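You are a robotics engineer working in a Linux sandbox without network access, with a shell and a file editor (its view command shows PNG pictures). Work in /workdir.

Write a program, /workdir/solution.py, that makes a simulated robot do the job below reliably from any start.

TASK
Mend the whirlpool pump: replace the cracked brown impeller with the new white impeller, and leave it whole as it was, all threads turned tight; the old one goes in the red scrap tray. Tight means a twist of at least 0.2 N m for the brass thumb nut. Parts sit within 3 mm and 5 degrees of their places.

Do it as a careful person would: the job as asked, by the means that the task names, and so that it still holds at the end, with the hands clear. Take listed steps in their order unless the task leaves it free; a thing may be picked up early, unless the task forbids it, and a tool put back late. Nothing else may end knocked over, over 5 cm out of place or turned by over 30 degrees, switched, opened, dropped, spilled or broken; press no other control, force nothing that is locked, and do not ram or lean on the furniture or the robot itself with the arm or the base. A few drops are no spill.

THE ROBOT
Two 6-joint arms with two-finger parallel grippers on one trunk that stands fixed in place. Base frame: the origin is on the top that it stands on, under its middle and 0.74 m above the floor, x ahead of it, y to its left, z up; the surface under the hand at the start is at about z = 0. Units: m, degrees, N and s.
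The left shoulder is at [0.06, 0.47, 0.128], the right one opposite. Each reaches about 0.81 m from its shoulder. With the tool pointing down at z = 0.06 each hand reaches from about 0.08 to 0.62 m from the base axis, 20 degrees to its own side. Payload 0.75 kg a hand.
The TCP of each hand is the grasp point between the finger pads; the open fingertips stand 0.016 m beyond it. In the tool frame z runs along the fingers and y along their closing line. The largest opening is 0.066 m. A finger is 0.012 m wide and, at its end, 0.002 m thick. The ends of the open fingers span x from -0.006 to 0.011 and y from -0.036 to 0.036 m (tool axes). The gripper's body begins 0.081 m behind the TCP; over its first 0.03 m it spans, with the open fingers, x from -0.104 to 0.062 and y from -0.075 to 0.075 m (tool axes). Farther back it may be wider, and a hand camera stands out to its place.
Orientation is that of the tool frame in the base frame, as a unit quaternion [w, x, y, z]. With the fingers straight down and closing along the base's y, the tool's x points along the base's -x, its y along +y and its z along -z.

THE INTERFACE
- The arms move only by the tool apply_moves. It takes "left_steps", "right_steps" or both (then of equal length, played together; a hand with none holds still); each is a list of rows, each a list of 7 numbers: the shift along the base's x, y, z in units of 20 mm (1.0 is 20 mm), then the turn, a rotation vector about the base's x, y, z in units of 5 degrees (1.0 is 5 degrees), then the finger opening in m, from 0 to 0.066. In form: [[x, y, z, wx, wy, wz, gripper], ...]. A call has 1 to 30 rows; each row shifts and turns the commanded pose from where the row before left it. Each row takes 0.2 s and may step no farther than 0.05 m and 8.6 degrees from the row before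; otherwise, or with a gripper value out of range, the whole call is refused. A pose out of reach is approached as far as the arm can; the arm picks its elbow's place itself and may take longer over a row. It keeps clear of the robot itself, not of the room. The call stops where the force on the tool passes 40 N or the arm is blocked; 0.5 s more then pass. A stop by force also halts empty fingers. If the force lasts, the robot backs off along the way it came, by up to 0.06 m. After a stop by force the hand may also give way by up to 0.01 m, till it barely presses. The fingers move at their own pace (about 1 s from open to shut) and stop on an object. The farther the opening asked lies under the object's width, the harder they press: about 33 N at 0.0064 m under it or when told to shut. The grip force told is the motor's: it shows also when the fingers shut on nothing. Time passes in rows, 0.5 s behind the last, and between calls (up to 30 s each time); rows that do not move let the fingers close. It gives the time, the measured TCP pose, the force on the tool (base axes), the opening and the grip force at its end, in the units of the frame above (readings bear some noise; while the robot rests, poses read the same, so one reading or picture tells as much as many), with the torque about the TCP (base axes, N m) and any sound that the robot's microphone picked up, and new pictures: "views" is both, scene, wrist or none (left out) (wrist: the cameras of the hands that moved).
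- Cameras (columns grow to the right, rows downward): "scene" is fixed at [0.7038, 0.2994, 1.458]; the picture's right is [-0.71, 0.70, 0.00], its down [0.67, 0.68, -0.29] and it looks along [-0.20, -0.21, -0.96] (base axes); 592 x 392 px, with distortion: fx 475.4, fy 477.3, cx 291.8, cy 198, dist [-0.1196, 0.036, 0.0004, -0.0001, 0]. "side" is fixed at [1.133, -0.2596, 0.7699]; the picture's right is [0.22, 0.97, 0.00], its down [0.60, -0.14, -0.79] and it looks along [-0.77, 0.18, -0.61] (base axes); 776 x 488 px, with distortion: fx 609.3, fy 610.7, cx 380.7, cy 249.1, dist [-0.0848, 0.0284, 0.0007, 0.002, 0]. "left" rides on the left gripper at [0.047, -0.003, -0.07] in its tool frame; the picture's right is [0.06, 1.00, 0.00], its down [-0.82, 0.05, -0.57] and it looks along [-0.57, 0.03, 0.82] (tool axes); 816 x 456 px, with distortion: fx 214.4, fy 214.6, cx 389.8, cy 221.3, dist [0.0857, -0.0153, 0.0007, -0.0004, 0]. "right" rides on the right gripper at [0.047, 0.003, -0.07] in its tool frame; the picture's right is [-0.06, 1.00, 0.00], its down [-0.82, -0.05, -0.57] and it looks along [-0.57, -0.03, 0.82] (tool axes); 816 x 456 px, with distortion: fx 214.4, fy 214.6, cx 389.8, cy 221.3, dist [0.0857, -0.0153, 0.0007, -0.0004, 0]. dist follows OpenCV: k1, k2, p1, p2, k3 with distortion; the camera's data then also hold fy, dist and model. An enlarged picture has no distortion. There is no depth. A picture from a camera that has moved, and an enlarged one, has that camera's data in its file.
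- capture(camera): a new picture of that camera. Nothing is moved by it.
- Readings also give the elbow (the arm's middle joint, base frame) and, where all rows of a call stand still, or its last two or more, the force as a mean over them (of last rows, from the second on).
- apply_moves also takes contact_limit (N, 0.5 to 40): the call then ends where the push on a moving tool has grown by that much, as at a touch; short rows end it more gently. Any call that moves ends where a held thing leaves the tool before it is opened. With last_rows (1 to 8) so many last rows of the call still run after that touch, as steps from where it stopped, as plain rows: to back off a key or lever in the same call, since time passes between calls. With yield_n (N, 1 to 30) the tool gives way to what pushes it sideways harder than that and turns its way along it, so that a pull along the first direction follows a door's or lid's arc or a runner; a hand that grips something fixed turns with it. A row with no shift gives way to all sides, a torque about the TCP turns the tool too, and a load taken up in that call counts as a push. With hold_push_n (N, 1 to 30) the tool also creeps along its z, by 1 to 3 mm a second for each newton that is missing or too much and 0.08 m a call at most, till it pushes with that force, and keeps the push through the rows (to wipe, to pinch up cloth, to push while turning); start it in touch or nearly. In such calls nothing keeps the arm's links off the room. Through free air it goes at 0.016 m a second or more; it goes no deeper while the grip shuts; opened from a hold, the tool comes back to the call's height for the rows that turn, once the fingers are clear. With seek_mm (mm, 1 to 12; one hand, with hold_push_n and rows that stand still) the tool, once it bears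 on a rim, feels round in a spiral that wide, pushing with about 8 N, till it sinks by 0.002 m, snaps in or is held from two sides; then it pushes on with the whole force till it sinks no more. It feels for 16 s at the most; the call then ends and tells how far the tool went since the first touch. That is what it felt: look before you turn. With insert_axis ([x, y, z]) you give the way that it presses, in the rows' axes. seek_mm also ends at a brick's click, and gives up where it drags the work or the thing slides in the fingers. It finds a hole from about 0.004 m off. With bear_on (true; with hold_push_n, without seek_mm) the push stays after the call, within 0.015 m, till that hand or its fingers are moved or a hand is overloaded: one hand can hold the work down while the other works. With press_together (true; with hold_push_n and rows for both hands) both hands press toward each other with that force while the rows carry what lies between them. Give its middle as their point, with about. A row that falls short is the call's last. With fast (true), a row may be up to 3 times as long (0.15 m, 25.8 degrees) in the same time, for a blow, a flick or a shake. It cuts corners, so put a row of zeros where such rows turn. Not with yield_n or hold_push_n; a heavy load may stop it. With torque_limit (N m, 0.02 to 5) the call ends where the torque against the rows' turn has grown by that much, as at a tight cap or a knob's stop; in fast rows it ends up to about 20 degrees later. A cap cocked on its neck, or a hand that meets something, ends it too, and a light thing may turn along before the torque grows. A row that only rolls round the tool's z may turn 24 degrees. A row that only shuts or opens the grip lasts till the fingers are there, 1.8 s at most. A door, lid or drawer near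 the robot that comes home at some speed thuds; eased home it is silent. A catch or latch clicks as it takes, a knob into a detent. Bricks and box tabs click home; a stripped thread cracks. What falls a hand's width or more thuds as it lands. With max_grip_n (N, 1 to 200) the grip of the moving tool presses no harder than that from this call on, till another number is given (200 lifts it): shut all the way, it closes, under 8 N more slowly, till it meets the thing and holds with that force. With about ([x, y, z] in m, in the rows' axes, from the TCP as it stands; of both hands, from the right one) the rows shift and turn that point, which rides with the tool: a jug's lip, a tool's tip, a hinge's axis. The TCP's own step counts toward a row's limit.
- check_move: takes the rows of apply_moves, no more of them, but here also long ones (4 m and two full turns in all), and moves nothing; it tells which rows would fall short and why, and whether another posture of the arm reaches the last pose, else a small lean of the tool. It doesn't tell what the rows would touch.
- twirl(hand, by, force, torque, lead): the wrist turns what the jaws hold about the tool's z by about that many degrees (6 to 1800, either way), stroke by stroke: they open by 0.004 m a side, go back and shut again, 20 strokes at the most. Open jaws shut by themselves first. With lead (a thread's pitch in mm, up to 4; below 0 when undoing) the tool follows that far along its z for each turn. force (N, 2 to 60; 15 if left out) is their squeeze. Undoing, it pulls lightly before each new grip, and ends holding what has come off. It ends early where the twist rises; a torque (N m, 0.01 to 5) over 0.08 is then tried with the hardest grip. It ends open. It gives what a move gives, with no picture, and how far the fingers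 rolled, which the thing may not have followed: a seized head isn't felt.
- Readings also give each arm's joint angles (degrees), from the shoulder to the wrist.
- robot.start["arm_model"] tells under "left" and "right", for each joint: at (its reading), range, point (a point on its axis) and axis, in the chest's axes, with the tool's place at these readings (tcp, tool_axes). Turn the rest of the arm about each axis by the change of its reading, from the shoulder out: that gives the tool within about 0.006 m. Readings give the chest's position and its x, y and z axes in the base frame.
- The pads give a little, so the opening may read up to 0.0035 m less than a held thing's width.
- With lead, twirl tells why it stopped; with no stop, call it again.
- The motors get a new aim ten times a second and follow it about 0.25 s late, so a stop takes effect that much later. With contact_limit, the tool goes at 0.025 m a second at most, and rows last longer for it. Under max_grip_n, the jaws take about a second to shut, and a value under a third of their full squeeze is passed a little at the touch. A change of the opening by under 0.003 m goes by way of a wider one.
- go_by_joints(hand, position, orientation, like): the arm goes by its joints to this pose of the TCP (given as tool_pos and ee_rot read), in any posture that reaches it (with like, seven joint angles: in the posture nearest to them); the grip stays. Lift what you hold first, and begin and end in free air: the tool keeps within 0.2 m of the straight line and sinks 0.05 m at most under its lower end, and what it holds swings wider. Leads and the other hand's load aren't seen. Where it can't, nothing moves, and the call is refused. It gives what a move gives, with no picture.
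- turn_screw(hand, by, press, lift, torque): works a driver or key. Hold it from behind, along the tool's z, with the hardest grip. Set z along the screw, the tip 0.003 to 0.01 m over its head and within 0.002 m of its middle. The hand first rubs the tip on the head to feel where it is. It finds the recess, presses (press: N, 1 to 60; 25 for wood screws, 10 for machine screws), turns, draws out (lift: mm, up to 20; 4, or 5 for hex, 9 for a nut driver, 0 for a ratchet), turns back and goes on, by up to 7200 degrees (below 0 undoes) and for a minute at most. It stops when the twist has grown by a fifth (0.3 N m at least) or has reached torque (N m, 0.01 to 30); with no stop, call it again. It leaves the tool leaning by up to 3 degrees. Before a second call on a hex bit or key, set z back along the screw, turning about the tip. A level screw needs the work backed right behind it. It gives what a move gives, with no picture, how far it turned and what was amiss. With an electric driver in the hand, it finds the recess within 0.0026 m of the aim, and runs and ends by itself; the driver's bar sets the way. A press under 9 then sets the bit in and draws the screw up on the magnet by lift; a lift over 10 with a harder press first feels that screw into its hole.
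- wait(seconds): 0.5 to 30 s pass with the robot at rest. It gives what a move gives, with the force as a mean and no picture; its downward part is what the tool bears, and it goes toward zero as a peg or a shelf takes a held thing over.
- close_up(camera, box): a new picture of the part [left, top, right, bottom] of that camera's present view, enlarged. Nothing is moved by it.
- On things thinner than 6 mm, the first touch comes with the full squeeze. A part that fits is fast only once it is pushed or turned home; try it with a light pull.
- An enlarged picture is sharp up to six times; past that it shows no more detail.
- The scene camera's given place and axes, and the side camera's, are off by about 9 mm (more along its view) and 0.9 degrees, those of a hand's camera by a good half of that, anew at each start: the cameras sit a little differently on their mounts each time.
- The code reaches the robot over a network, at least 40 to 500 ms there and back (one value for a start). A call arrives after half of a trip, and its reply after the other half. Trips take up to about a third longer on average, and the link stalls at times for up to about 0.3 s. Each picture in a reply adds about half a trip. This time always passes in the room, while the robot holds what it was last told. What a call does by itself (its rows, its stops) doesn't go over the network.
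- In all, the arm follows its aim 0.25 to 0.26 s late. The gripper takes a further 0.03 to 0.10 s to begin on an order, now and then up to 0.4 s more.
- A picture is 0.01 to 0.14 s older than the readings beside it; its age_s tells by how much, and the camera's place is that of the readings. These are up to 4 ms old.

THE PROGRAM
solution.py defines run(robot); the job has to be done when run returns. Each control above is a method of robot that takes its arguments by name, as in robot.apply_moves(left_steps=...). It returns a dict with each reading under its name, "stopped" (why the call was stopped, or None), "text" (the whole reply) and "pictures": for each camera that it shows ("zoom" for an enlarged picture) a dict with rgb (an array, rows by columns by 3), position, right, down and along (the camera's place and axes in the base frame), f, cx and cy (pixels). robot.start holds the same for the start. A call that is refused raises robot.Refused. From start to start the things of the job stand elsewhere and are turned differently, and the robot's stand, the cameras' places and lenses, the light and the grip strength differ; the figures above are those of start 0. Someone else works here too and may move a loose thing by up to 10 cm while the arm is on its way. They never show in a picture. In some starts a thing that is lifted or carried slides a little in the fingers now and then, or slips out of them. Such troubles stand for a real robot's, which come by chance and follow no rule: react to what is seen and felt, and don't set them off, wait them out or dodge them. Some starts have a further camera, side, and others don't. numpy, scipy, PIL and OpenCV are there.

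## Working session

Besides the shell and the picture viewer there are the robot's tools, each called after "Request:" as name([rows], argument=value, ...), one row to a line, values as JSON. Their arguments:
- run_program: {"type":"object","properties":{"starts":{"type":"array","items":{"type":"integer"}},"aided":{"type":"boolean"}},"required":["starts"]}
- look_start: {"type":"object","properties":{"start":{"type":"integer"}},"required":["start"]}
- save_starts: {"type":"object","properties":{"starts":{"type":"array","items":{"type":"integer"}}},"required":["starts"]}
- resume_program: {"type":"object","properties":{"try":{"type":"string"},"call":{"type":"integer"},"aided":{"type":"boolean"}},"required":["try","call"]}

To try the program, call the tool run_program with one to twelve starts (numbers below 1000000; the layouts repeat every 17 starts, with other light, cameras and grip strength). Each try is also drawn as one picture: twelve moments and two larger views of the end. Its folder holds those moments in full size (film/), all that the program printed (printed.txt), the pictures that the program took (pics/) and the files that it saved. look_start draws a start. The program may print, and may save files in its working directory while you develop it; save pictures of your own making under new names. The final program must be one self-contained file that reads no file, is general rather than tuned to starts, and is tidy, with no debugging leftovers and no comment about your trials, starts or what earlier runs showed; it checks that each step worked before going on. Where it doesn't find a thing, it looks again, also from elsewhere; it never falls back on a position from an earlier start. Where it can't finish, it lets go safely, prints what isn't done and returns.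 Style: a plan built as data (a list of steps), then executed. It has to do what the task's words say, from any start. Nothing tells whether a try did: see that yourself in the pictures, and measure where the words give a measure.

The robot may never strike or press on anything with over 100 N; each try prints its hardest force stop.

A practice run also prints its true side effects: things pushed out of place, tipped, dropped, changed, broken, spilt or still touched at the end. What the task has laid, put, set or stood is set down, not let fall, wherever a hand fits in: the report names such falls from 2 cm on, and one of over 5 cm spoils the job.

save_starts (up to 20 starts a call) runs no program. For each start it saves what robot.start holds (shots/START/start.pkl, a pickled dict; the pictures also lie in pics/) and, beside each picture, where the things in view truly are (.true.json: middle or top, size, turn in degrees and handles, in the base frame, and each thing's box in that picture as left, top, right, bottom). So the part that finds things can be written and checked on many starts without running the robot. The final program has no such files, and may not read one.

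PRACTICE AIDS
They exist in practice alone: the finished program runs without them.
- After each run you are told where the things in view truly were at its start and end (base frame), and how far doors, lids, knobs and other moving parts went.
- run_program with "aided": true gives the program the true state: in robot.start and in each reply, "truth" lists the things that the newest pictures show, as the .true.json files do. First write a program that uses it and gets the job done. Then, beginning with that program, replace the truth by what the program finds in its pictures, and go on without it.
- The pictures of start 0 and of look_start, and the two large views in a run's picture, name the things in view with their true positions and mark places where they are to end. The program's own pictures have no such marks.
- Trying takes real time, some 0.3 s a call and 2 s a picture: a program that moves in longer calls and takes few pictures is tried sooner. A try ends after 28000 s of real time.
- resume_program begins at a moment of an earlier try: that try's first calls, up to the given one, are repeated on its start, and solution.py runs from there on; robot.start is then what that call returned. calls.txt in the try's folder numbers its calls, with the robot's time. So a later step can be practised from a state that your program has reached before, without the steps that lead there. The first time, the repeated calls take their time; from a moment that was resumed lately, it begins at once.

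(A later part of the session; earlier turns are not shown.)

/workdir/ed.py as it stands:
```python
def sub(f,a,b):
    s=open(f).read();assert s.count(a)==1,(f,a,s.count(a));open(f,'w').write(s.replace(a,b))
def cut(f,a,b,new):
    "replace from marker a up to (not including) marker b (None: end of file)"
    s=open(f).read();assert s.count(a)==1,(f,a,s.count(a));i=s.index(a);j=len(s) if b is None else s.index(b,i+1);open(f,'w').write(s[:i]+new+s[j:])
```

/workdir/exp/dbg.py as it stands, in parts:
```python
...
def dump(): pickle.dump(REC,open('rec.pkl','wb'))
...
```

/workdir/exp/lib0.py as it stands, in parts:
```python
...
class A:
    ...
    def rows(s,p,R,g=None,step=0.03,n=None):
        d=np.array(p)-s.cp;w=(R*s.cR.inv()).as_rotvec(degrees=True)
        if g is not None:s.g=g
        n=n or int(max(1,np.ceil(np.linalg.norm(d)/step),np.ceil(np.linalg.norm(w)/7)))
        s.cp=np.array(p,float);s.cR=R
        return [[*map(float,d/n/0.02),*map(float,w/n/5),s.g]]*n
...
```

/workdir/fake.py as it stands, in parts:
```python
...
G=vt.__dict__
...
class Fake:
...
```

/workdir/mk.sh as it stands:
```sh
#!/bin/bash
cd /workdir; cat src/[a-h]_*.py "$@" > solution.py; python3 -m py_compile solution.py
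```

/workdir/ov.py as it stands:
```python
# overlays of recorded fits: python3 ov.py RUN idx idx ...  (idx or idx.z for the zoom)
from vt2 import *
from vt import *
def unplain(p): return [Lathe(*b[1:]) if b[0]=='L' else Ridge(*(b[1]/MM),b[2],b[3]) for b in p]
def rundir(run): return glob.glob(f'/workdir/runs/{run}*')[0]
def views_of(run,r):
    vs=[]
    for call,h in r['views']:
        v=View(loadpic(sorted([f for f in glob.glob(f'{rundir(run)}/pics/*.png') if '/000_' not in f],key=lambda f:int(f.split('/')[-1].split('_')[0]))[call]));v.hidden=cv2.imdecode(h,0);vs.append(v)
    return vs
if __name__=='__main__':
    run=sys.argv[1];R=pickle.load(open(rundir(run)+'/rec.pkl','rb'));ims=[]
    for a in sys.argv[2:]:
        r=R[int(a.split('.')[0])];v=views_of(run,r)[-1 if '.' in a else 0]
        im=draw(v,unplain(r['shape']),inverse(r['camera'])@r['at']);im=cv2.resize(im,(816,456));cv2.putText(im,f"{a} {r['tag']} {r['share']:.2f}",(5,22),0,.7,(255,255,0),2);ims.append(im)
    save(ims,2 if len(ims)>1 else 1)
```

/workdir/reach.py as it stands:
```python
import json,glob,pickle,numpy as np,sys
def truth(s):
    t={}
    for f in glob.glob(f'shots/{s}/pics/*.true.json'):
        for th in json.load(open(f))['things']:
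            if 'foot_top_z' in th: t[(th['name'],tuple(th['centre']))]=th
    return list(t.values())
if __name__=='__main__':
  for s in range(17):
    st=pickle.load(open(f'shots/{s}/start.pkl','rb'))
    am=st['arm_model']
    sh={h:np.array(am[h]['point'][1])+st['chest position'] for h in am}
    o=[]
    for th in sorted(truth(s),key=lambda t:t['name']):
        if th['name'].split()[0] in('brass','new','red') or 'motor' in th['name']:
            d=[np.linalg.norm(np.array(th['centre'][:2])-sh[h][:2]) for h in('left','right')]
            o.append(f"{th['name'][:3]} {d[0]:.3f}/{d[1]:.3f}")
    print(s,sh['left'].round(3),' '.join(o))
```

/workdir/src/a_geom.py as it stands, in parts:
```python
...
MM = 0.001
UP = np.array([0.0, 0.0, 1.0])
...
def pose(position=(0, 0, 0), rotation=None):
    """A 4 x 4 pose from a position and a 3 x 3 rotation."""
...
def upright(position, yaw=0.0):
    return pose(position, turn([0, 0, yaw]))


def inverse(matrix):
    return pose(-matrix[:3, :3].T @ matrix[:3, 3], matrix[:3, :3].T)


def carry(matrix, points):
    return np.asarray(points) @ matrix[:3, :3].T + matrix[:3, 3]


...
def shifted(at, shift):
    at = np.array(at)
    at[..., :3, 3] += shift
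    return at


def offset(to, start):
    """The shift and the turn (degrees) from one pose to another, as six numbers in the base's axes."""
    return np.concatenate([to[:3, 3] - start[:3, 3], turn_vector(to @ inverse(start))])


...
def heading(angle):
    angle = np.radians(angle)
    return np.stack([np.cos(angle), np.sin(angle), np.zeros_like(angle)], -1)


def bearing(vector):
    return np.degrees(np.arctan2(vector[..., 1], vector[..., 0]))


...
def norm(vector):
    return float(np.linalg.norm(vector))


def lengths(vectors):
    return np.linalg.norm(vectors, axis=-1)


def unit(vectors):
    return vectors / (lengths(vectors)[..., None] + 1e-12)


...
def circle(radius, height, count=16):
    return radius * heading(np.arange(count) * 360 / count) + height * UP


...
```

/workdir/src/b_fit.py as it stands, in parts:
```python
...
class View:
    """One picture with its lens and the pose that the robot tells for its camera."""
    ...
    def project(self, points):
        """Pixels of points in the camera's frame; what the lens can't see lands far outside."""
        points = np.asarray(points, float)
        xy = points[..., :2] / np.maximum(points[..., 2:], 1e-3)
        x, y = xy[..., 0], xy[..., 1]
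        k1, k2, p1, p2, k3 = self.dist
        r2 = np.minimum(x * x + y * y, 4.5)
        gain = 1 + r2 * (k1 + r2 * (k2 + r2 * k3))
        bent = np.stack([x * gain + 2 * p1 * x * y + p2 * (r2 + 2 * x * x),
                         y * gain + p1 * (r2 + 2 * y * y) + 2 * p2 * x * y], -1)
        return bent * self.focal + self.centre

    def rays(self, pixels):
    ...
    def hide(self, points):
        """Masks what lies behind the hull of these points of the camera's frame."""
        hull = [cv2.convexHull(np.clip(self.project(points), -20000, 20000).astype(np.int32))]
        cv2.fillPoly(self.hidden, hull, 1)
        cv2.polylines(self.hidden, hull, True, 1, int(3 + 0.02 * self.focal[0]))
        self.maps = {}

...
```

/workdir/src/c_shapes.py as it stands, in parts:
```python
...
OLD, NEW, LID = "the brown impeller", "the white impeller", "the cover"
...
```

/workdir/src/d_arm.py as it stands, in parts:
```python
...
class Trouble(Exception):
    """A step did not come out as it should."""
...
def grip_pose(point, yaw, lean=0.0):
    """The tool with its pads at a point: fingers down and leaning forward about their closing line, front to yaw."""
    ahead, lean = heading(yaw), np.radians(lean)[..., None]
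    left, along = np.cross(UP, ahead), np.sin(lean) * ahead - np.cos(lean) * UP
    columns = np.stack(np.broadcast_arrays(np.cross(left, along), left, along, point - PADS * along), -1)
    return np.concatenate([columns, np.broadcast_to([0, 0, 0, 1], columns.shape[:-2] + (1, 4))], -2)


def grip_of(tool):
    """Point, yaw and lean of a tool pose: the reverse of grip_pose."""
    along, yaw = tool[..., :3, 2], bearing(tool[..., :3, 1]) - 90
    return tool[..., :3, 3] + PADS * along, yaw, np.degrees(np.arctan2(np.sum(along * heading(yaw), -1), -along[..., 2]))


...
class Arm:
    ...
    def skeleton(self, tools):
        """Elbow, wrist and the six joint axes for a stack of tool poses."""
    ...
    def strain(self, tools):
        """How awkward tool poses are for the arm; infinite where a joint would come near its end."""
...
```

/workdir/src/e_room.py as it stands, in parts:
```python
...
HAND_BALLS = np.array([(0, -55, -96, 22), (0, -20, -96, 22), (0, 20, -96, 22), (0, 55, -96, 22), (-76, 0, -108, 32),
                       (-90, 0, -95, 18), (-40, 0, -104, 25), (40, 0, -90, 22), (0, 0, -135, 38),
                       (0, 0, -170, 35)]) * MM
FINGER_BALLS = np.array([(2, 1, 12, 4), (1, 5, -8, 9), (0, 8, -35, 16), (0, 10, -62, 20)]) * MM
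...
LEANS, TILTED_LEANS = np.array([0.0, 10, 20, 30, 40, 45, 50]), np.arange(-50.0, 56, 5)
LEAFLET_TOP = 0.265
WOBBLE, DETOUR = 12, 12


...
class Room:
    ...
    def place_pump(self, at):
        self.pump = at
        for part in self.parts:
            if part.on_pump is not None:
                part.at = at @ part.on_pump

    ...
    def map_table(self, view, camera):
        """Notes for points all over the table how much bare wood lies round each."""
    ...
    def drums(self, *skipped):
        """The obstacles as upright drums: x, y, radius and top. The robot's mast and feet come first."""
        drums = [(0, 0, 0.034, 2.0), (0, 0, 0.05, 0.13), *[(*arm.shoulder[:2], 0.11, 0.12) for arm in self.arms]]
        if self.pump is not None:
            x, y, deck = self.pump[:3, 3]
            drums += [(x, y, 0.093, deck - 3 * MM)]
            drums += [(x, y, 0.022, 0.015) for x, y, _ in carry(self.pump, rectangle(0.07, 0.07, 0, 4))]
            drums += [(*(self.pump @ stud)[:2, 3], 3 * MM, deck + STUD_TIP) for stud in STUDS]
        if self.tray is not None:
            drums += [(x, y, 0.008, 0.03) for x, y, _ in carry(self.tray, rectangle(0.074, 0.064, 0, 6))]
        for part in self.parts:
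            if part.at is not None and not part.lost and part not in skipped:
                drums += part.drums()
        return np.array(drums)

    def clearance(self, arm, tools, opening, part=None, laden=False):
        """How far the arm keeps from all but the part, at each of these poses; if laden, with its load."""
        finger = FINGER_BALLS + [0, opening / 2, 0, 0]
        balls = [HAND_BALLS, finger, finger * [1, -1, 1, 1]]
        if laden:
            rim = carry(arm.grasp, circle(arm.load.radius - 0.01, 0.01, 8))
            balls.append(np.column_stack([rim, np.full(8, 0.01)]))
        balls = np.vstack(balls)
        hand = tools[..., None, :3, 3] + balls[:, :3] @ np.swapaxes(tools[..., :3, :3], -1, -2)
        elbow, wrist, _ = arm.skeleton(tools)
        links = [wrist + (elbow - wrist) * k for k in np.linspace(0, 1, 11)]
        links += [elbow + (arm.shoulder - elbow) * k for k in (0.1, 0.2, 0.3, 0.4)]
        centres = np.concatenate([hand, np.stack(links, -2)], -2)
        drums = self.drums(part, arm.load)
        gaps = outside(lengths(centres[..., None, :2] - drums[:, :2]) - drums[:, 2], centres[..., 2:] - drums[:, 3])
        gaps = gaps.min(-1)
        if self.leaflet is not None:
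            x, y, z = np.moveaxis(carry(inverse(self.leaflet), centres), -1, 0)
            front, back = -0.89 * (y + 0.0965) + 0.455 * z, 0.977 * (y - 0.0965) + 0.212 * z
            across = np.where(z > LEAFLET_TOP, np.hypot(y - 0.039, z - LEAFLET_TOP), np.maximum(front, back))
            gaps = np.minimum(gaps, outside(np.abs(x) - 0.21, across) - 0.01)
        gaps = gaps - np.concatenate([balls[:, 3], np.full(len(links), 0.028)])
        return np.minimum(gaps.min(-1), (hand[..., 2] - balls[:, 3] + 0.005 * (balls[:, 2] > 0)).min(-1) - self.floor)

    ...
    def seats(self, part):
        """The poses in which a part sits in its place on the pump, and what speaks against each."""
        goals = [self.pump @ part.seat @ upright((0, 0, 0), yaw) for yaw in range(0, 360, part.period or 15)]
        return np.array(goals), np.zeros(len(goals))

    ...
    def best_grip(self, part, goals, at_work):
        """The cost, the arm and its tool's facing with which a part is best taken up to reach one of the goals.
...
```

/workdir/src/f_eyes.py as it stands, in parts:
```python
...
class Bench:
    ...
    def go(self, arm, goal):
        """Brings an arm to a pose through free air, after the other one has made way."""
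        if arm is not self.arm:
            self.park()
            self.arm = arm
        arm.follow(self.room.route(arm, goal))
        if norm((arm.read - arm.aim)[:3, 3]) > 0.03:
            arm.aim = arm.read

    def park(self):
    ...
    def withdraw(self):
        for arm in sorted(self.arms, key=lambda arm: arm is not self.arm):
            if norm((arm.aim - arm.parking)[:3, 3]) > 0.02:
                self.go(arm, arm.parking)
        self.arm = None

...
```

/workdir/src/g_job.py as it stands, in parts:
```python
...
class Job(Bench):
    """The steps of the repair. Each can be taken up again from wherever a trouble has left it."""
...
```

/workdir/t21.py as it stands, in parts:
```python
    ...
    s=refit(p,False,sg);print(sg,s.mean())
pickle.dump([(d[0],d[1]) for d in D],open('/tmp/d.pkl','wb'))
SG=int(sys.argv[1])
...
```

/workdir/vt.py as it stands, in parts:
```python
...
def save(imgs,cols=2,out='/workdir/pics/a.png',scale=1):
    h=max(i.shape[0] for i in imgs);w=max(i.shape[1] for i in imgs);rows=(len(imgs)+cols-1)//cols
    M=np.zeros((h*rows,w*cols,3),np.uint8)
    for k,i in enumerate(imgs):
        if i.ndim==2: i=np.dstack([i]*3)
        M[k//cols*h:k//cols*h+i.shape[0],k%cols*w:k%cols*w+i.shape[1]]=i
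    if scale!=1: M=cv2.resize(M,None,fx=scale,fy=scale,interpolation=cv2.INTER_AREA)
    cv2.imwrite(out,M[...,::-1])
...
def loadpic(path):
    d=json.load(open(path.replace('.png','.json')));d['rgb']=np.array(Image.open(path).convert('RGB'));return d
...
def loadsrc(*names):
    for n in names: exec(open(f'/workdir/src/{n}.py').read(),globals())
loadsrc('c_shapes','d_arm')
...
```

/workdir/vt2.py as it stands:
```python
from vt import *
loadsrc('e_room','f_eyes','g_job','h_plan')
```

```bash
cd /workdir; export OMP_NUM_THREADS=1; cat > /tmp/e.py <<'E'
from ed import *
A,B,C,D,R,F,J,H=[f'src/{n}.py' for n in 'a_geom b_fit c_shapes d_arm e_room f_eyes g_job h_plan'.split()]
sub(B,"        x, y = xy[..., 0], xy[..., 1]\n","        x, y = np.moveaxis(np.clip(xy, -3, 3), -1, 0)\n")
sub(B,'''        gain = 1 + r2 * (k1 + r2 * (k2 + r2 * k3))
        bent = np.stack([x * gain + 2 * p1 * x * y + p2 * (r2 + 2 * x * x),
                         y * gain + p1 * (r2 + 2 * y * y) + 2 * p2 * x * y], -1)
        return bent * self.focal + self.centre
''','''        gain = 1 + r2 * (k1 + r2 * (k2 + r2 * k3))
        skew = np.stack([2 * p1 * x * y + p2 * (r2 + 2 * x * x), p1 * (r2 + 2 * y * y) + 2 * p2 * x * y], -1)
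        return (xy * gain[..., None] + skew) * self.focal + self.centre
''')
sub(B,'''        """Masks what lies behind the hull of these points of the camera's frame."""
''','''        """Masks what lies behind the hull of these points of the camera's frame."""
        if np.all(points[:, 2] < 0.3 * lengths(points)):
            return
''')
E
python3 /tmp/e.py; cat > exp/x5.py <<'E'

# ---- experiment: what check_move tells near the mast
def run(robot):
    job=Job(robot);job.withdraw();arm=job.arms[1];out=[];first=True
    for z in (.03,.17,.33):
      for th in (20,-20,-60,-100,-140,-175):
        for spin in (-120,-90,-45,0,45,90,120):
          for lean in (0,20):
            P=[]
            for r in np.arange(.24,.05,-.01):
                p=r*heading(th)+UP*z;P.append(grip_pose(p,bearing(p-arm.shoulder)+spin,lean))
            w=bearing(P[0][:3,3]-arm.shoulder)
            pre=[grip_pose(arm.shoulder*[1,1,0]+.24*heading(w*k)+UP*.3,w*k,15) for k in (.5,1)]
            pre+=[grip_pose(arm.shoulder*[1,1,0]+.27*heading(w)+UP*(.2+z)/2,w+spin*k,lean) for k in (.5,1)]
            last=arm.aim;rows=[]
            for a in pre+P:
                rows.append([*(offset(a,last)/[.02,.02,.02,5,5,5]).tolist(),.046]);last=a
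            try: r=robot.check_move(right_steps=rows)
            except robot.Refused as e: r={'text':'REFUSED '+str(e)}
            if first: print(r);first=False
            out.append((z,th,spin,lean,pre+P,r['text']))
    pickle.dump(out,open('probe.pkl','wb'))
E
./mk.sh exp/dev.py exp/x5.py; python3 - <<'E'
import sys;sys.argv=['x']
from fake import *
F=Fake(0);import fake;fake.F=F
exec(open('exp/x5.py').read(),G)
F.check_move=lambda right_steps:{'text':str(len(right_steps))}
G['run'](F)
E
rm -f probe.pkl
```

```text
{'text': '23'}
```

Request:
run_program(starts=[0], aided=true)

```text
start 0: the program ran to its end; ended at 135 s after 255 calls; force stops 0; side effects: none; picture: runs/028_start0/film.png
truly, at the start (base frame, m): pump motor middle [0.295, 0.034, 0.081], turned 119.0 degrees; pump cover middle [0.295, 0.034, 0.167], turned 119.0 degrees; new white impeller middle [0.561, -0.096, 0.016], turned -178.0 degrees; brass thumb nut middle [0.227, -0.004, 0.16], turned 119.0 degrees; brass thumb nut middle [0.354, -0.017, 0.16], turned 119.0 degrees; brass thumb nut middle [0.283, 0.111, 0.16], turned 119.0 degrees; cracked brown impeller middle [0.295, 0.034, 0.155], turned 119.0 degrees; red scrap tray middle [0.098, 0.16, 0.015], turned 150.0 degrees; pump leaflet middle [0.378, -0.398, 0.133], turned 140.0 degrees; green spares tray middle [0.516, -0.248, 0.007], turned 135.0 degrees
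truly, at the end (base frame, m): pump motor middle [0.295, 0.034, 0.081], turned 119.0 degrees; pump cover middle [0.295, 0.034, 0.167], turned 119.0 degrees; new white impeller middle [0.561, -0.096, 0.016], turned -178.0 degrees; brass thumb nut middle [0.227, -0.004, 0.16], turned 119.0 degrees; brass thumb nut middle [0.354, -0.017, 0.16], turned 119.0 degrees; brass thumb nut middle [0.283, 0.111, 0.16], turned 119.0 degrees; cracked brown impeller middle [0.295, 0.034, 0.155], turned 119.0 degrees; scrap top [0.098, 0.16, 0.004], turned 150.0 degrees; pump leaflet middle [0.378, -0.398, 0.133], turned 140.0 degrees; yellow t-shirt middle [0.277, -0.644, 0.034]
{'stopped': None, 'text': "right hand would fall short: row 20, 21, 22, 23 (row 20: the arm would meet the robot's body; short by 0.007 m and 1.0 degrees; no clear posture reaches the last pose from here)", 'right hand would fall short': "row 20, 21, 22, 23 (row 20: the arm would meet the robot's body; short by 0.007 m and 1.0 degrees; no clear posture reaches the last pose from here)", 'truth': [{'name': 'pump motor', 'centre': [0.295, 0.034, 0.081], 'size': [0.188, 0.188, 0.161], 'yaw': 119.0, 'tilt': 0, 'foot_top_z': [0.0, 0.161]}, {'name': 'pump cover', 'centre': [0.295, 0.034, 0.167], 'size': [0.171, 0.183, 0.064], 'yaw': 119.0, 'tilt': 0, 'foot_top_z': [0.135, 0.199]}, {'name': 'new white impeller', 'centre': [0.561, -0.096, 0.016], 'size': [0.08, 0.078, 0.032], 'yaw': -178.0, 'tilt': 0, 'foot_top_z': [0.0, 0.032]}, {'name': 'brass thumb nut', 'centre': [0.227, -0.004, 0.16], 'size': [0.027, 0.026, 0.038], 'yaw': 119.0, 'tilt': 0, 'foot_top_z': [0.141, 0.179]}, {'name': 'brass thumb nut', 'centre': [0.354, -0.017, 0.16], 'size': [0.027, 0.026, 0.038], 'yaw': 119.0, 'tilt': 0, 'foot_top_z': [0.141, 0.179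]}, {'name': 'brass thumb nut', 'centre': [0.283, 0.111, 0.16], 'size': [0.027, 0.026, 0.038], 'yaw': 119.0, 'tilt': 0, 'foot_top_z': [0.141, 0.179]}, {'name': 'cracked brown impeller', 'centre': [0.295, 0.034, 0.155], 'size': [0.08, 0.078, 0.032], 'yaw': 119.0, 'tilt': 0, 'foot_top_z': [0.139, 0.171]}, {'name': 'pump leaflet', 'centre': [0.378, -0.398, 0.133], 'size': [0.42, 0.193, 0.265], 'yaw': 140.0, 'tilt': 0, 'foot_top_z': [0.0, 0.265]}, {'name': 'yellow t-shirt', 'centre': [0.277, -0.644, 0.034], 'corners': [[0.178, -0.582, 0.006], [0.209, -0.717, 0.002], [0.323, -0.726, 0.019], [0.358, -0.597, 0.052]], 'top_z': 0.114}], 'pictures': {}}
```

```bash
cd /workdir; export OMP_NUM_THREADS=1; cat > t38.py <<'E'
from fake import *
import re
F=Fake(0);job=Job(F);arm=job.arms[1];room=job.room;room.floor=-1
out=pickle.load(open('runs/028_start0/probe.pkl','rb'));tab={};data=[]
for z,th,spin,lean,P,text in out:
    m=re.search(r'row ([\d, ]+) \(row (\d+): ([^;]*)',text)
    if not m: s='  ok   '
    else:
        rows=[int(x) for x in m.group(1).split(',')];k=rows[0];why=m.group(3)
        if k<=5: s=f'pre{k}{why[-3:]}'
        else:
            g=room.clearance(arm,P[k-1],.046);s=f"{(0.24-(k-5)*.01)*1000:3.0f}/{g*1000:3.0f}"+('' if 'body' in why else '*')
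            if 'body' in why: data.append((P[k-2],P[k-1]))
    tab.setdefault((z,lean,th),[]).append(f'{s:9}')
for k in sorted(tab): print(f'{str(k):18}',*tab[k])
pickle.dump(data,open('/tmp/d.pkl','wb'))
print(set(re.sub(r'[\d.]+','',t[-1].split('(')[-1].split(';')[0]) for t in out))
E
python3 t38.py
```

```text
(0.03, 0, -175)    150/ -4   140/ -6    90/-18   110/-13   100/ -3    90/-20    90/ -6  
(0.03, 0, -140)     90/-14    70/-34   130/ -6    90/-19   100/-17    80/-25    80/-25  
(0.03, 0, -100)     90/-19    90/-19    60/-32   120/-16    90/-19    90/-19    70/-25  
(0.03, 0, -60)      70/-25    90/-19    90/-19    60/-32   110/-24    90/-19    90/-21  
(0.03, 0, -20)      60/-34    60/-29    90/-19    90/-19    60/-33   110/-25    80/-17  
(0.03, 0, 20)       90/-14    60/-30    70/-25    90/-19    90/-19    90/-30   110/-31  
(0.03, 20, -175)   110/ 11   110/ 11    80/  2   110/-20   140/ 11   170/ 33   150/ 14  
(0.03, 20, -140)    80/  0    80/-14   100/  6    80/ -3   100/-25   110/-22   140/  1  
(0.03, 20, -100)    90/-25    80/ -5    60/-32    70/-25    80/ -3    90/-27    90/-25  
(0.03, 20, -60)     90/-25   100/-25    90/ -3    60/-32    60/-35    80/ -1    90/-25  
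(0.03, 20, -20)    100/-36   110/-27   100/-25    90/ -3    60/-32    60/-34    80/ -3  
(0.03, 20, 20)     pre5er)    90/-44   100/-29   100/-25    90/  3    60/-34   pre5er)  
(0.17, 0, -175)    200/ 59   190/ 58   140/ 38   150/ 44   140/ 50   140/ 47   140/ 49  
(0.17, 0, -140)    130/ 31   100/-26   170/ 48   110/  5   120/ 19   100/  8    80/-16  
(0.17, 0, -100)      ok       80/-21    70/-34   120/ -8    80/-19    80/-21    80/ -1  
(0.17, 0, -60)       ok        ok        ok        ok       80/-41     ok        ok     
(0.17, 0, -20)       ok        ok        ok        ok        ok       60/-37     ok     
(0.17, 0, 20)      pre5hed   pre5hed   pre5hed   pre5hed   pre5hed   pre5hed   pre5hed  
(0.17, 20, -175)   pre5er)   160/ 63   130/ 53   150/ 32   190/ 65   210/ 68   pre5er)  
(0.17, 20, -140)   100/ 18    70/-23   120/ 26   110/ 32   120/ -0   130/  4   150/ 22  
(0.17, 20, -100)    90/-16    80/  9     ok        ok        ok       60/-41    90/-21  
(0.17, 20, -60)     70/-32     ok        ok        ok        ok        ok        ok     
(0.17, 20, -20)      ok        ok        ok        ok        ok        ok        ok     
(0.17, 20, 20)     pre5hed   pre5hed     ok        ok        ok      pre5hed   pre5er)  
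(0.33, 0, -175)    pre5er)   pre5ody   pre5er)   pre5er)   pre5er)   pre5er)   pre5er)  
(0.33, 0, -140)    140/ 37   140/  4   190/ 70   150/ 42   120/ 19   140/ 46   110/ 15  
(0.33, 0, -100)      ok        ok        ok        ok       70/-25     ok        ok     
(0.33, 0, -60)       ok        ok        ok        ok        ok        ok        ok     
(0.33, 0, -20)      80/-14*   70/-21*   70/-25*   80/-23*   90/-23*  110/-25*  110/ 11* 
(0.33, 0, 20)      pre5er)   pre5er)   pre5er)   pre5er)   pre5er)   pre5er)   pre5er)  
(0.33, 20, -175)   pre5er)   pre5er)   pre5hed   pre5hed   pre5hed   pre5ody   pre5er)  
(0.33, 20, -140)   pre5er)   110/ 14    70/-25   100/ 25    90/-28   160/ 31   pre5er)  
(0.33, 20, -100)   100/ -7*    ok        ok        ok        ok        ok      120/  7* 
(0.33, 20, -60)    100/-11*    ok        ok        ok        ok        ok      120/ 18* 
(0.33, 20, -20)    pre5er)     ok        ok        ok        ok       80/-16*  pre5er)  
(0.33, 20, 20)     pre5er)   pre5er)   pre5hed   pre5hed   pre5hed   pre5er)   pre5er)  
{'every row is in reach', 'row : the arm is stretched', "row : the arm would meet the robot's body", ' is at the shoulder)'}
```

```bash
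cd /workdir; export OMP_NUM_THREADS=1; cat > t39.py <<'E'
from ov import *
ims=[]
for s in (0,3,6,9,12,104):
    v=View(loadpic(f'shots/{s}/pics/000_side.png'));im=v.rgb.copy()
    for x,c in ((0,(255,255,0)),(-.1,(0,255,255))):
        for z in np.arange(0,.9,.1):
            p=v.project(carry(inverse(v.pose),[x,0,z]));cv2.circle(im,tuple(p.round().astype(int).tolist()),2,c,-1)
    ims.append(im)
save(ims,3,scale=.8)
E
python3 t39.py
```

```text
(no output)
```

View /workdir/pics/a.png

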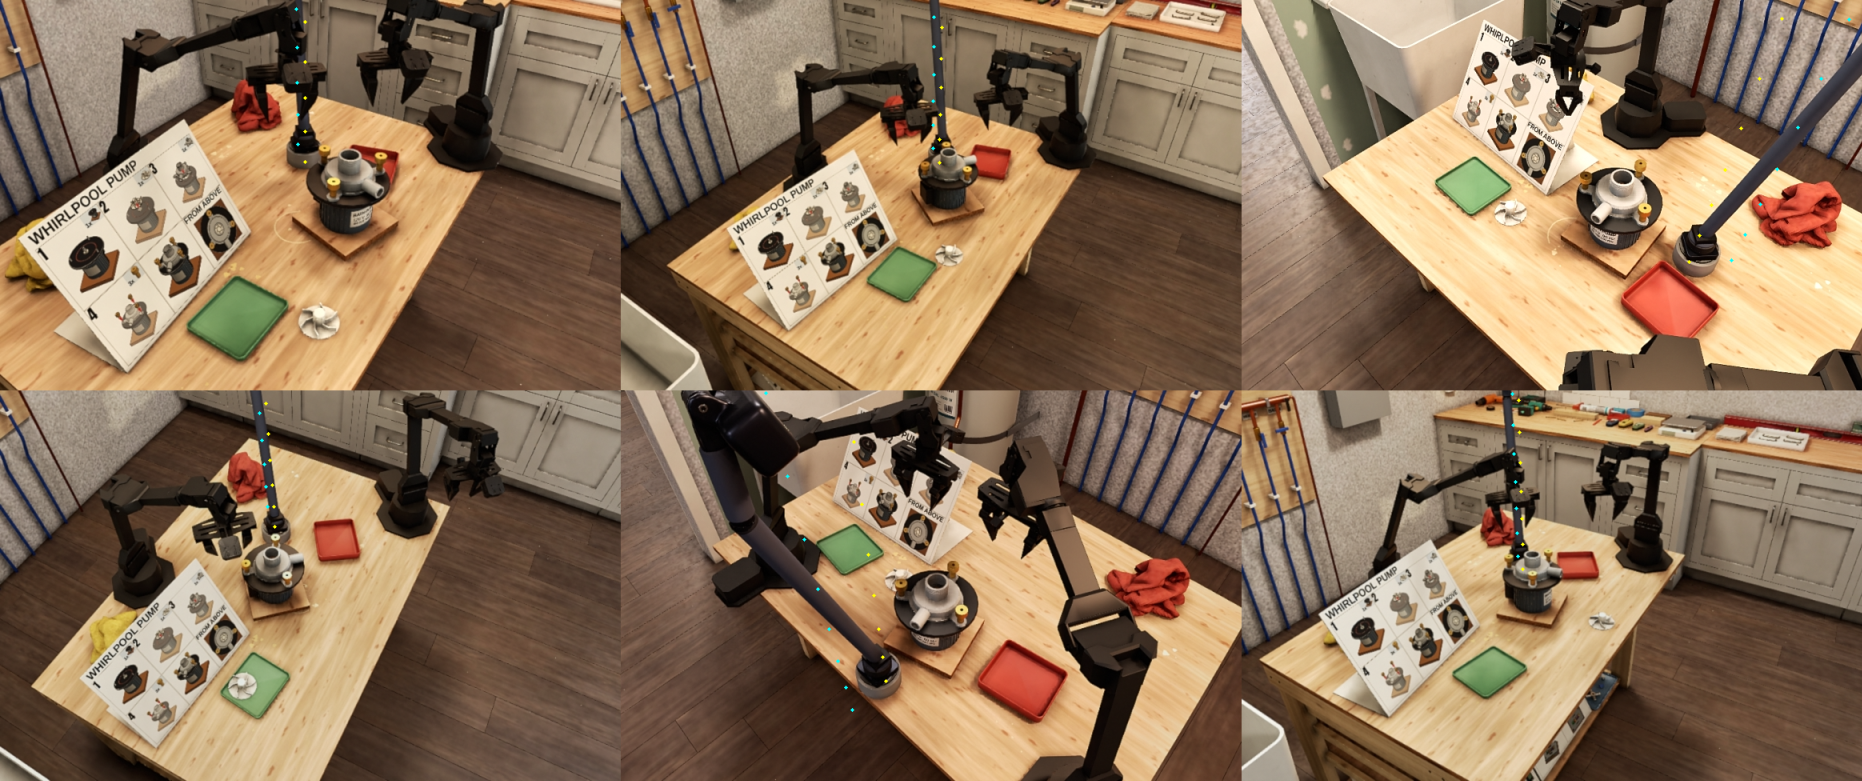

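```bash
cd /workdir; export OMP_NUM_THREADS=1; cat > t40.py <<'E'
from fake import *
F=Fake(0);job=Job(F);arm=job.arms[1]
D=pickle.load(open('/tmp/d.pkl','rb'));T=np.array([d[1] for d in D if d[1][2,3]>.1])
finger=FINGER_BALLS+[0,.023,0,0];balls=np.vstack([HAND_BALLS,finger,finger*[1,-1,1,1]])
hand=T[:,None,:3,3]+balls[:,:3]@np.swapaxes(T[:,:3,:3],-1,-2);e,w,_=arm.skeleton(T)
C=np.concatenate([hand,np.stack([w+(e-w)*k for k in np.linspace(0,1,11)],1)],1);R=np.r_[balls[:,3],np.full(11,.028)]
for sl in (.2,.25,.3,.35):
  for z0 in (0,.04,.08,.12):
    g=(np.hypot((C[...,0]+sl*(C[...,2]-z0))/np.hypot(1,sl),C[...,1])-R).min(1)*1000
    print(sl,z0,np.percentile(g,[0,10,50,90,100]).round(),g.std().round(1))
E
python3 t40.py
```

```text
0.2 0 [-3. 10. 20. 35. 37.] 10.0
0.2 0.04 [-6.  6. 23. 42. 44.] 13.2
0.2 0.08 [-6.  4. 24. 48. 52.] 16.6
0.2 0.12 [-8.  3. 27. 54. 60.] 19.8
0.25 0 [ 4.  6. 17. 25. 38.] 7.0
0.25 0.04 [ 3. 10. 19. 28. 31.] 7.1
0.25 0.08 [-2.  8. 24. 36. 40.] 11.2
0.25 0.12 [-6.  4. 23. 45. 50.] 15.7
0.3 0 [-8. -1. 12. 35. 45.] 14.0
0.3 0.04 [ 3.  5. 15. 26. 36.] 7.5
0.3 0.08 [ 7. 10. 18. 25. 30.] 5.8
0.3 0.12 [ 1.  6. 23. 33. 41.] 10.9
0.35 0 [-22. -14.  14.  46.  50.] 22.5
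0.35 0.04 [-9. -4. 12. 34. 40.] 14.6
0.35 0.08 [ 1.  6. 16. 24. 31.] 6.9
0.35 0.12 [ 6. 10. 18. 25. 32.] 6.2
```

```bash
cd /workdir; export OMP_NUM_THREADS=1; cat > /tmp/e.py <<'E'
from ed import *
A,B,C,D,R,F,J,H=[f'src/{n}.py' for n in 'a_geom b_fit c_shapes d_arm e_room f_eyes g_job h_plan'.split()]
sub(R,'''        """The obstacles as upright drums: x, y, radius and top. The robot's mast and feet come first."""
        drums = [(0, 0, 0.034, 2.0), (0, 0, 0.05, 0.13), *[(*arm.shoulder[:2], 0.11, 0.12) for arm in self.arms]]
''','''        """The obstacles as upright drums: x, y, radius and top. The feet of the robot's mast and arms come first."""
        drums = [(0, 0, 0.05, 0.12), *[(*arm.shoulder[:2], 0.11, 0.12) for arm in self.arms]]
''')
sub(R,'''        gaps = gaps.min(-1)
''','''        gaps = np.minimum(gaps.min(-1), lengths(np.cross(centres - MAST_FOOT, MAST_AXIS)) - MAST_RADIUS)
''')
sub(R,"LEAFLET_TOP = 0.265\n","LEAFLET_TOP = 0.265\nMAST_FOOT, MAST_AXIS, MAST_RADIUS = 0.08 * UP, unit(np.array([-0.3, 0, 1])), 0.035\n")
sub(F,'''        if norm((arm.read - arm.aim)[:3, 3]) > 0.03:
            arm.aim = arm.read
''','''        if norm((arm.read - arm.aim)[:3, 3]) > 0.035:
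            arm.aim = arm.read
            raise Trouble(f"the {arm.side} arm fell short of its goal")
''')
E
python3 /tmp/e.py; grep -n "pump1[0-9].*\[" runs/027_start141/log.txt | sed -n '1p;5p;20p;$p' | cut -c1-120; cat > t41.py <<'E'
from fake import *
import fake
F=fake.F=Fake(5);job=Job(F);room=job.room;room.floor=0
room.map_table(F.scene,F.scene.pose)
for name,pump,leaf,w in (('true',F.pump,F.leaf,F.white),('est',upright((.381,.076,.1327),124),upright((.4014,-.3194,0),135),upright((.5139,-.1243,0)))):
    for p in job.parts.values(): p.on_pump=None;p.at=None
    room.place_pump(pump);room.leaflet=leaf;new=job.parts[NEW];new.at=w
    r=room.best_grip(new,room.seats(new),None);print(name,r[0],r[1] and (r[1].side,grip_of(r[2])[1:]))
    for arm in job.arms:
        m=new.middle;b=bearing(m-arm.shoulder);print(arm.side,norm((m-arm.shoulder)[:2]),b)
        for lean in (0,10,20,30,40,50,60):
            T=shifted(grip_pose(np.zeros(3),b+np.arange(-90,91,15.),lean),m);E=np.stack([T,shifted(T,UP*new.rise)])
            s=arm.strain(E).max(0);g=room.clearance(arm,E,new.opening,new).min(0)
            if np.isfinite(s).any(): print(lean,' '.join(f'{x*1000:4.0f}' if np.isfinite(y) else '   .' for x,y in zip(g,s)))
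E
python3 t41.py
```

```text
15:   8   22.1  #1 pump10 0.82 [369.4 67.6 133.5] y126.1 ax(3.3,2.5)
115:  81  168.8  #20 pump11 0.73 [375.6 69.9 139.5] y127.0 ax(0.1,-0.1)
361: 280  519.0  #53 pump10 0.71 [376.4 64.2 134.3] y128.1 ax(-0.4,0.0)
true 34.35763773649876 ('right', (np.float64(21.01000996227056), np.float64(20.0)))
left 0.7603352306581618 -53.23318934197625
60    .    .    .    .    .  -28  -36  -26    .    .    .    .    .
right 0.5628457854332748 36.01000996227056
0  -25  -25  -25  -25  -25  -25  -25  -25  -25  -25  -25  -25  -25
10  -29  -16  -14   -9   -5   -2   -2   -3   -4  -10  -16  -21  -24
20  -37  -16   -8   -2    1    2    1   -0   -0   -6  -11  -22  -26
30  -37  -19   -6   -4   -5   -4   -6   -7   -9  -12  -17  -25  -32
40  -39  -21  -13  -10  -13  -20    .  -25  -24  -23  -22  -29  -39
50  -43  -31  -18  -19  -24  -37    .  -36  -38  -32  -32  -35  -49
60    .  -39  -33  -29    .    .    .    .    .  -46  -43  -45    .
est inf None
left 0.7479428738747365 -52.62665119277209
60    .    .    .    .    .  -33    .  -27    .    .    .    .    .
right 0.5707362299521558 37.268767417904435
0  -29  -29  -29  -29  -29  -29  -29  -29  -29  -29  -29  -29  -29
10  -33  -22  -23  -18  -13   -9   -8   -9  -12  -18  -25  -27  -28
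20  -38  -24  -16   -9   -6   -3   -4   -5   -6  -13  -16  -31  -30
30    .  -26  -13  -10  -10  -10   -9  -10  -14  -15  -23  -33    .
40    .  -29  -20  -16  -19  -24    .  -29  -25  -28  -29  -32    .
50    .  -33  -26  -26  -28  -38    .  -38  -40  -32  -32  -37    .
60    .  -38  -32  -35    .    .    .    .    .  -46  -44  -46    .
```

```bash
cd /workdir; export OMP_NUM_THREADS=1; cat > t42.py <<'E'
from fake import *
import fake
for n in (5,1,8,9,10,11,0,7):
  F=fake.F=Fake(n);job=Job(F);room=job.room;room.floor=0
  for p in job.parts.values(): p.on_pump=None;p.at=None
  room.place_pump(F.pump);new=job.parts[NEW];new.at=F.white;arm=job.arms[1];m=new.middle;b=bearing(m-arm.shoulder)
  room.leaflet=F.leaf
  def best(leaf,leans=np.arange(0,46,2.5)):
    room.leaflet=leaf;T=shifted(grip_pose(np.zeros(3),b+np.arange(-60,61,7.5)[:,None],leans),m).reshape(-1,4,4)
    room.floor=-1;g=np.where(np.isfinite(arm.strain(T)),room.clearance(arm,T,new.opening,new),-1);k=g.argmax();return T[k],g[k]
  T,g=best(F.leaf);print(n,'best',round(g*1000),np.round([grip_of(T)[1]-b,grip_of(T)[2]]),[round(best(F.leaf@pose([0,d*MM,0]))[1]*1000) for d in (-20,-10,10,20)])
  if n==5:
    e,w,_=arm.skeleton(T);print(e,w)
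    C=np.vstack([carry(T,HAND_BALLS[:,:3]),[w+(e-w)*k for k in np.linspace(0,1,11)]]);R=np.r_[HAND_BALLS[:,3],np.full(11,.028)]
    x,y,z=carry(inverse(F.leaf),C).T
    front,back=-0.89*(y+0.0965)+0.455*z,0.977*(y-0.0965)+0.212*z
    print(np.round(1000*np.column_stack([x,y,z,np.where(z>LEAFLET_TOP,np.hypot(y-.039,z-LEAFLET_TOP),np.maximum(front,back))-R])))
E
python3 t42.py; python3 - <<'E'
from ov import *
ims=[]
for s in (0,6,9,12):
    im=loadpic(f'shots/{s}/pics/000_side.png')['rgb'];ims.append(im)
a=cv2.resize(ims[0][0:200,120:420],None,fx=3,fy=3,interpolation=cv2.INTER_CUBIC);b=cv2.resize(loadpic('shots/104/pics/000_side.png')['rgb'][40:240,150:450],None,fx=3,fy=3,interpolation=cv2.INTER_CUBIC)
save([(255*(i/255.)**.6).astype(np.uint8) for i in (a,b)],2)
E
```

```text
5 best 3 [ 0. 18.] [-5, -1, 6, 9]
[ 0.239 -0.34   0.339] [ 0.465 -0.176  0.228]
[[   4. -176.  129.  107.]
 [  38. -182.  129.  113.]
 [  78. -189.  129.  119.]
 [ 112. -195.  129.  124.]
 [  46. -253.  164.  182.]
 [  43. -270.  155.  207.]
 [  52. -221.  149.  153.]
 [  64. -150.  111.   76.]
 [  60. -174.  166.  107.]
 [  62. -163.  200.  116.]
 [  64. -155.  228.  128.]
 [  68. -127.  239.  108.]
 [  73. -100.  250.   89.]
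 [  78.  -72.  261.   69.]
 [  83.  -45.  272.   56.]
 [  88.  -17.  283.   31.]
 [  93.   10.  294.   13.]
 [  97.   38.  306.   13.]
 [ 102.   65.  317.   30.]
 [ 107.   93.  328.   54.]
 [ 112.  120.  339.   81.]]
1 best 14 [ 0. 20.] [8, 11, 19, 23]
8 best 45 [-60.  40.] [34, 39, 48, 49]
9 best 16 [-38.  10.] [7, 12, 20, 23]
10 best 6 [-15.  23.] [1, 4, 8, 13]
11 best 27 [-53.  15.] [19, 23, 32, 36]
0 best 15 [ 8. 45.] [13, 17, 7, -1]
7 best 30 [-0. 40.] [28, 31, 23, 17]
```

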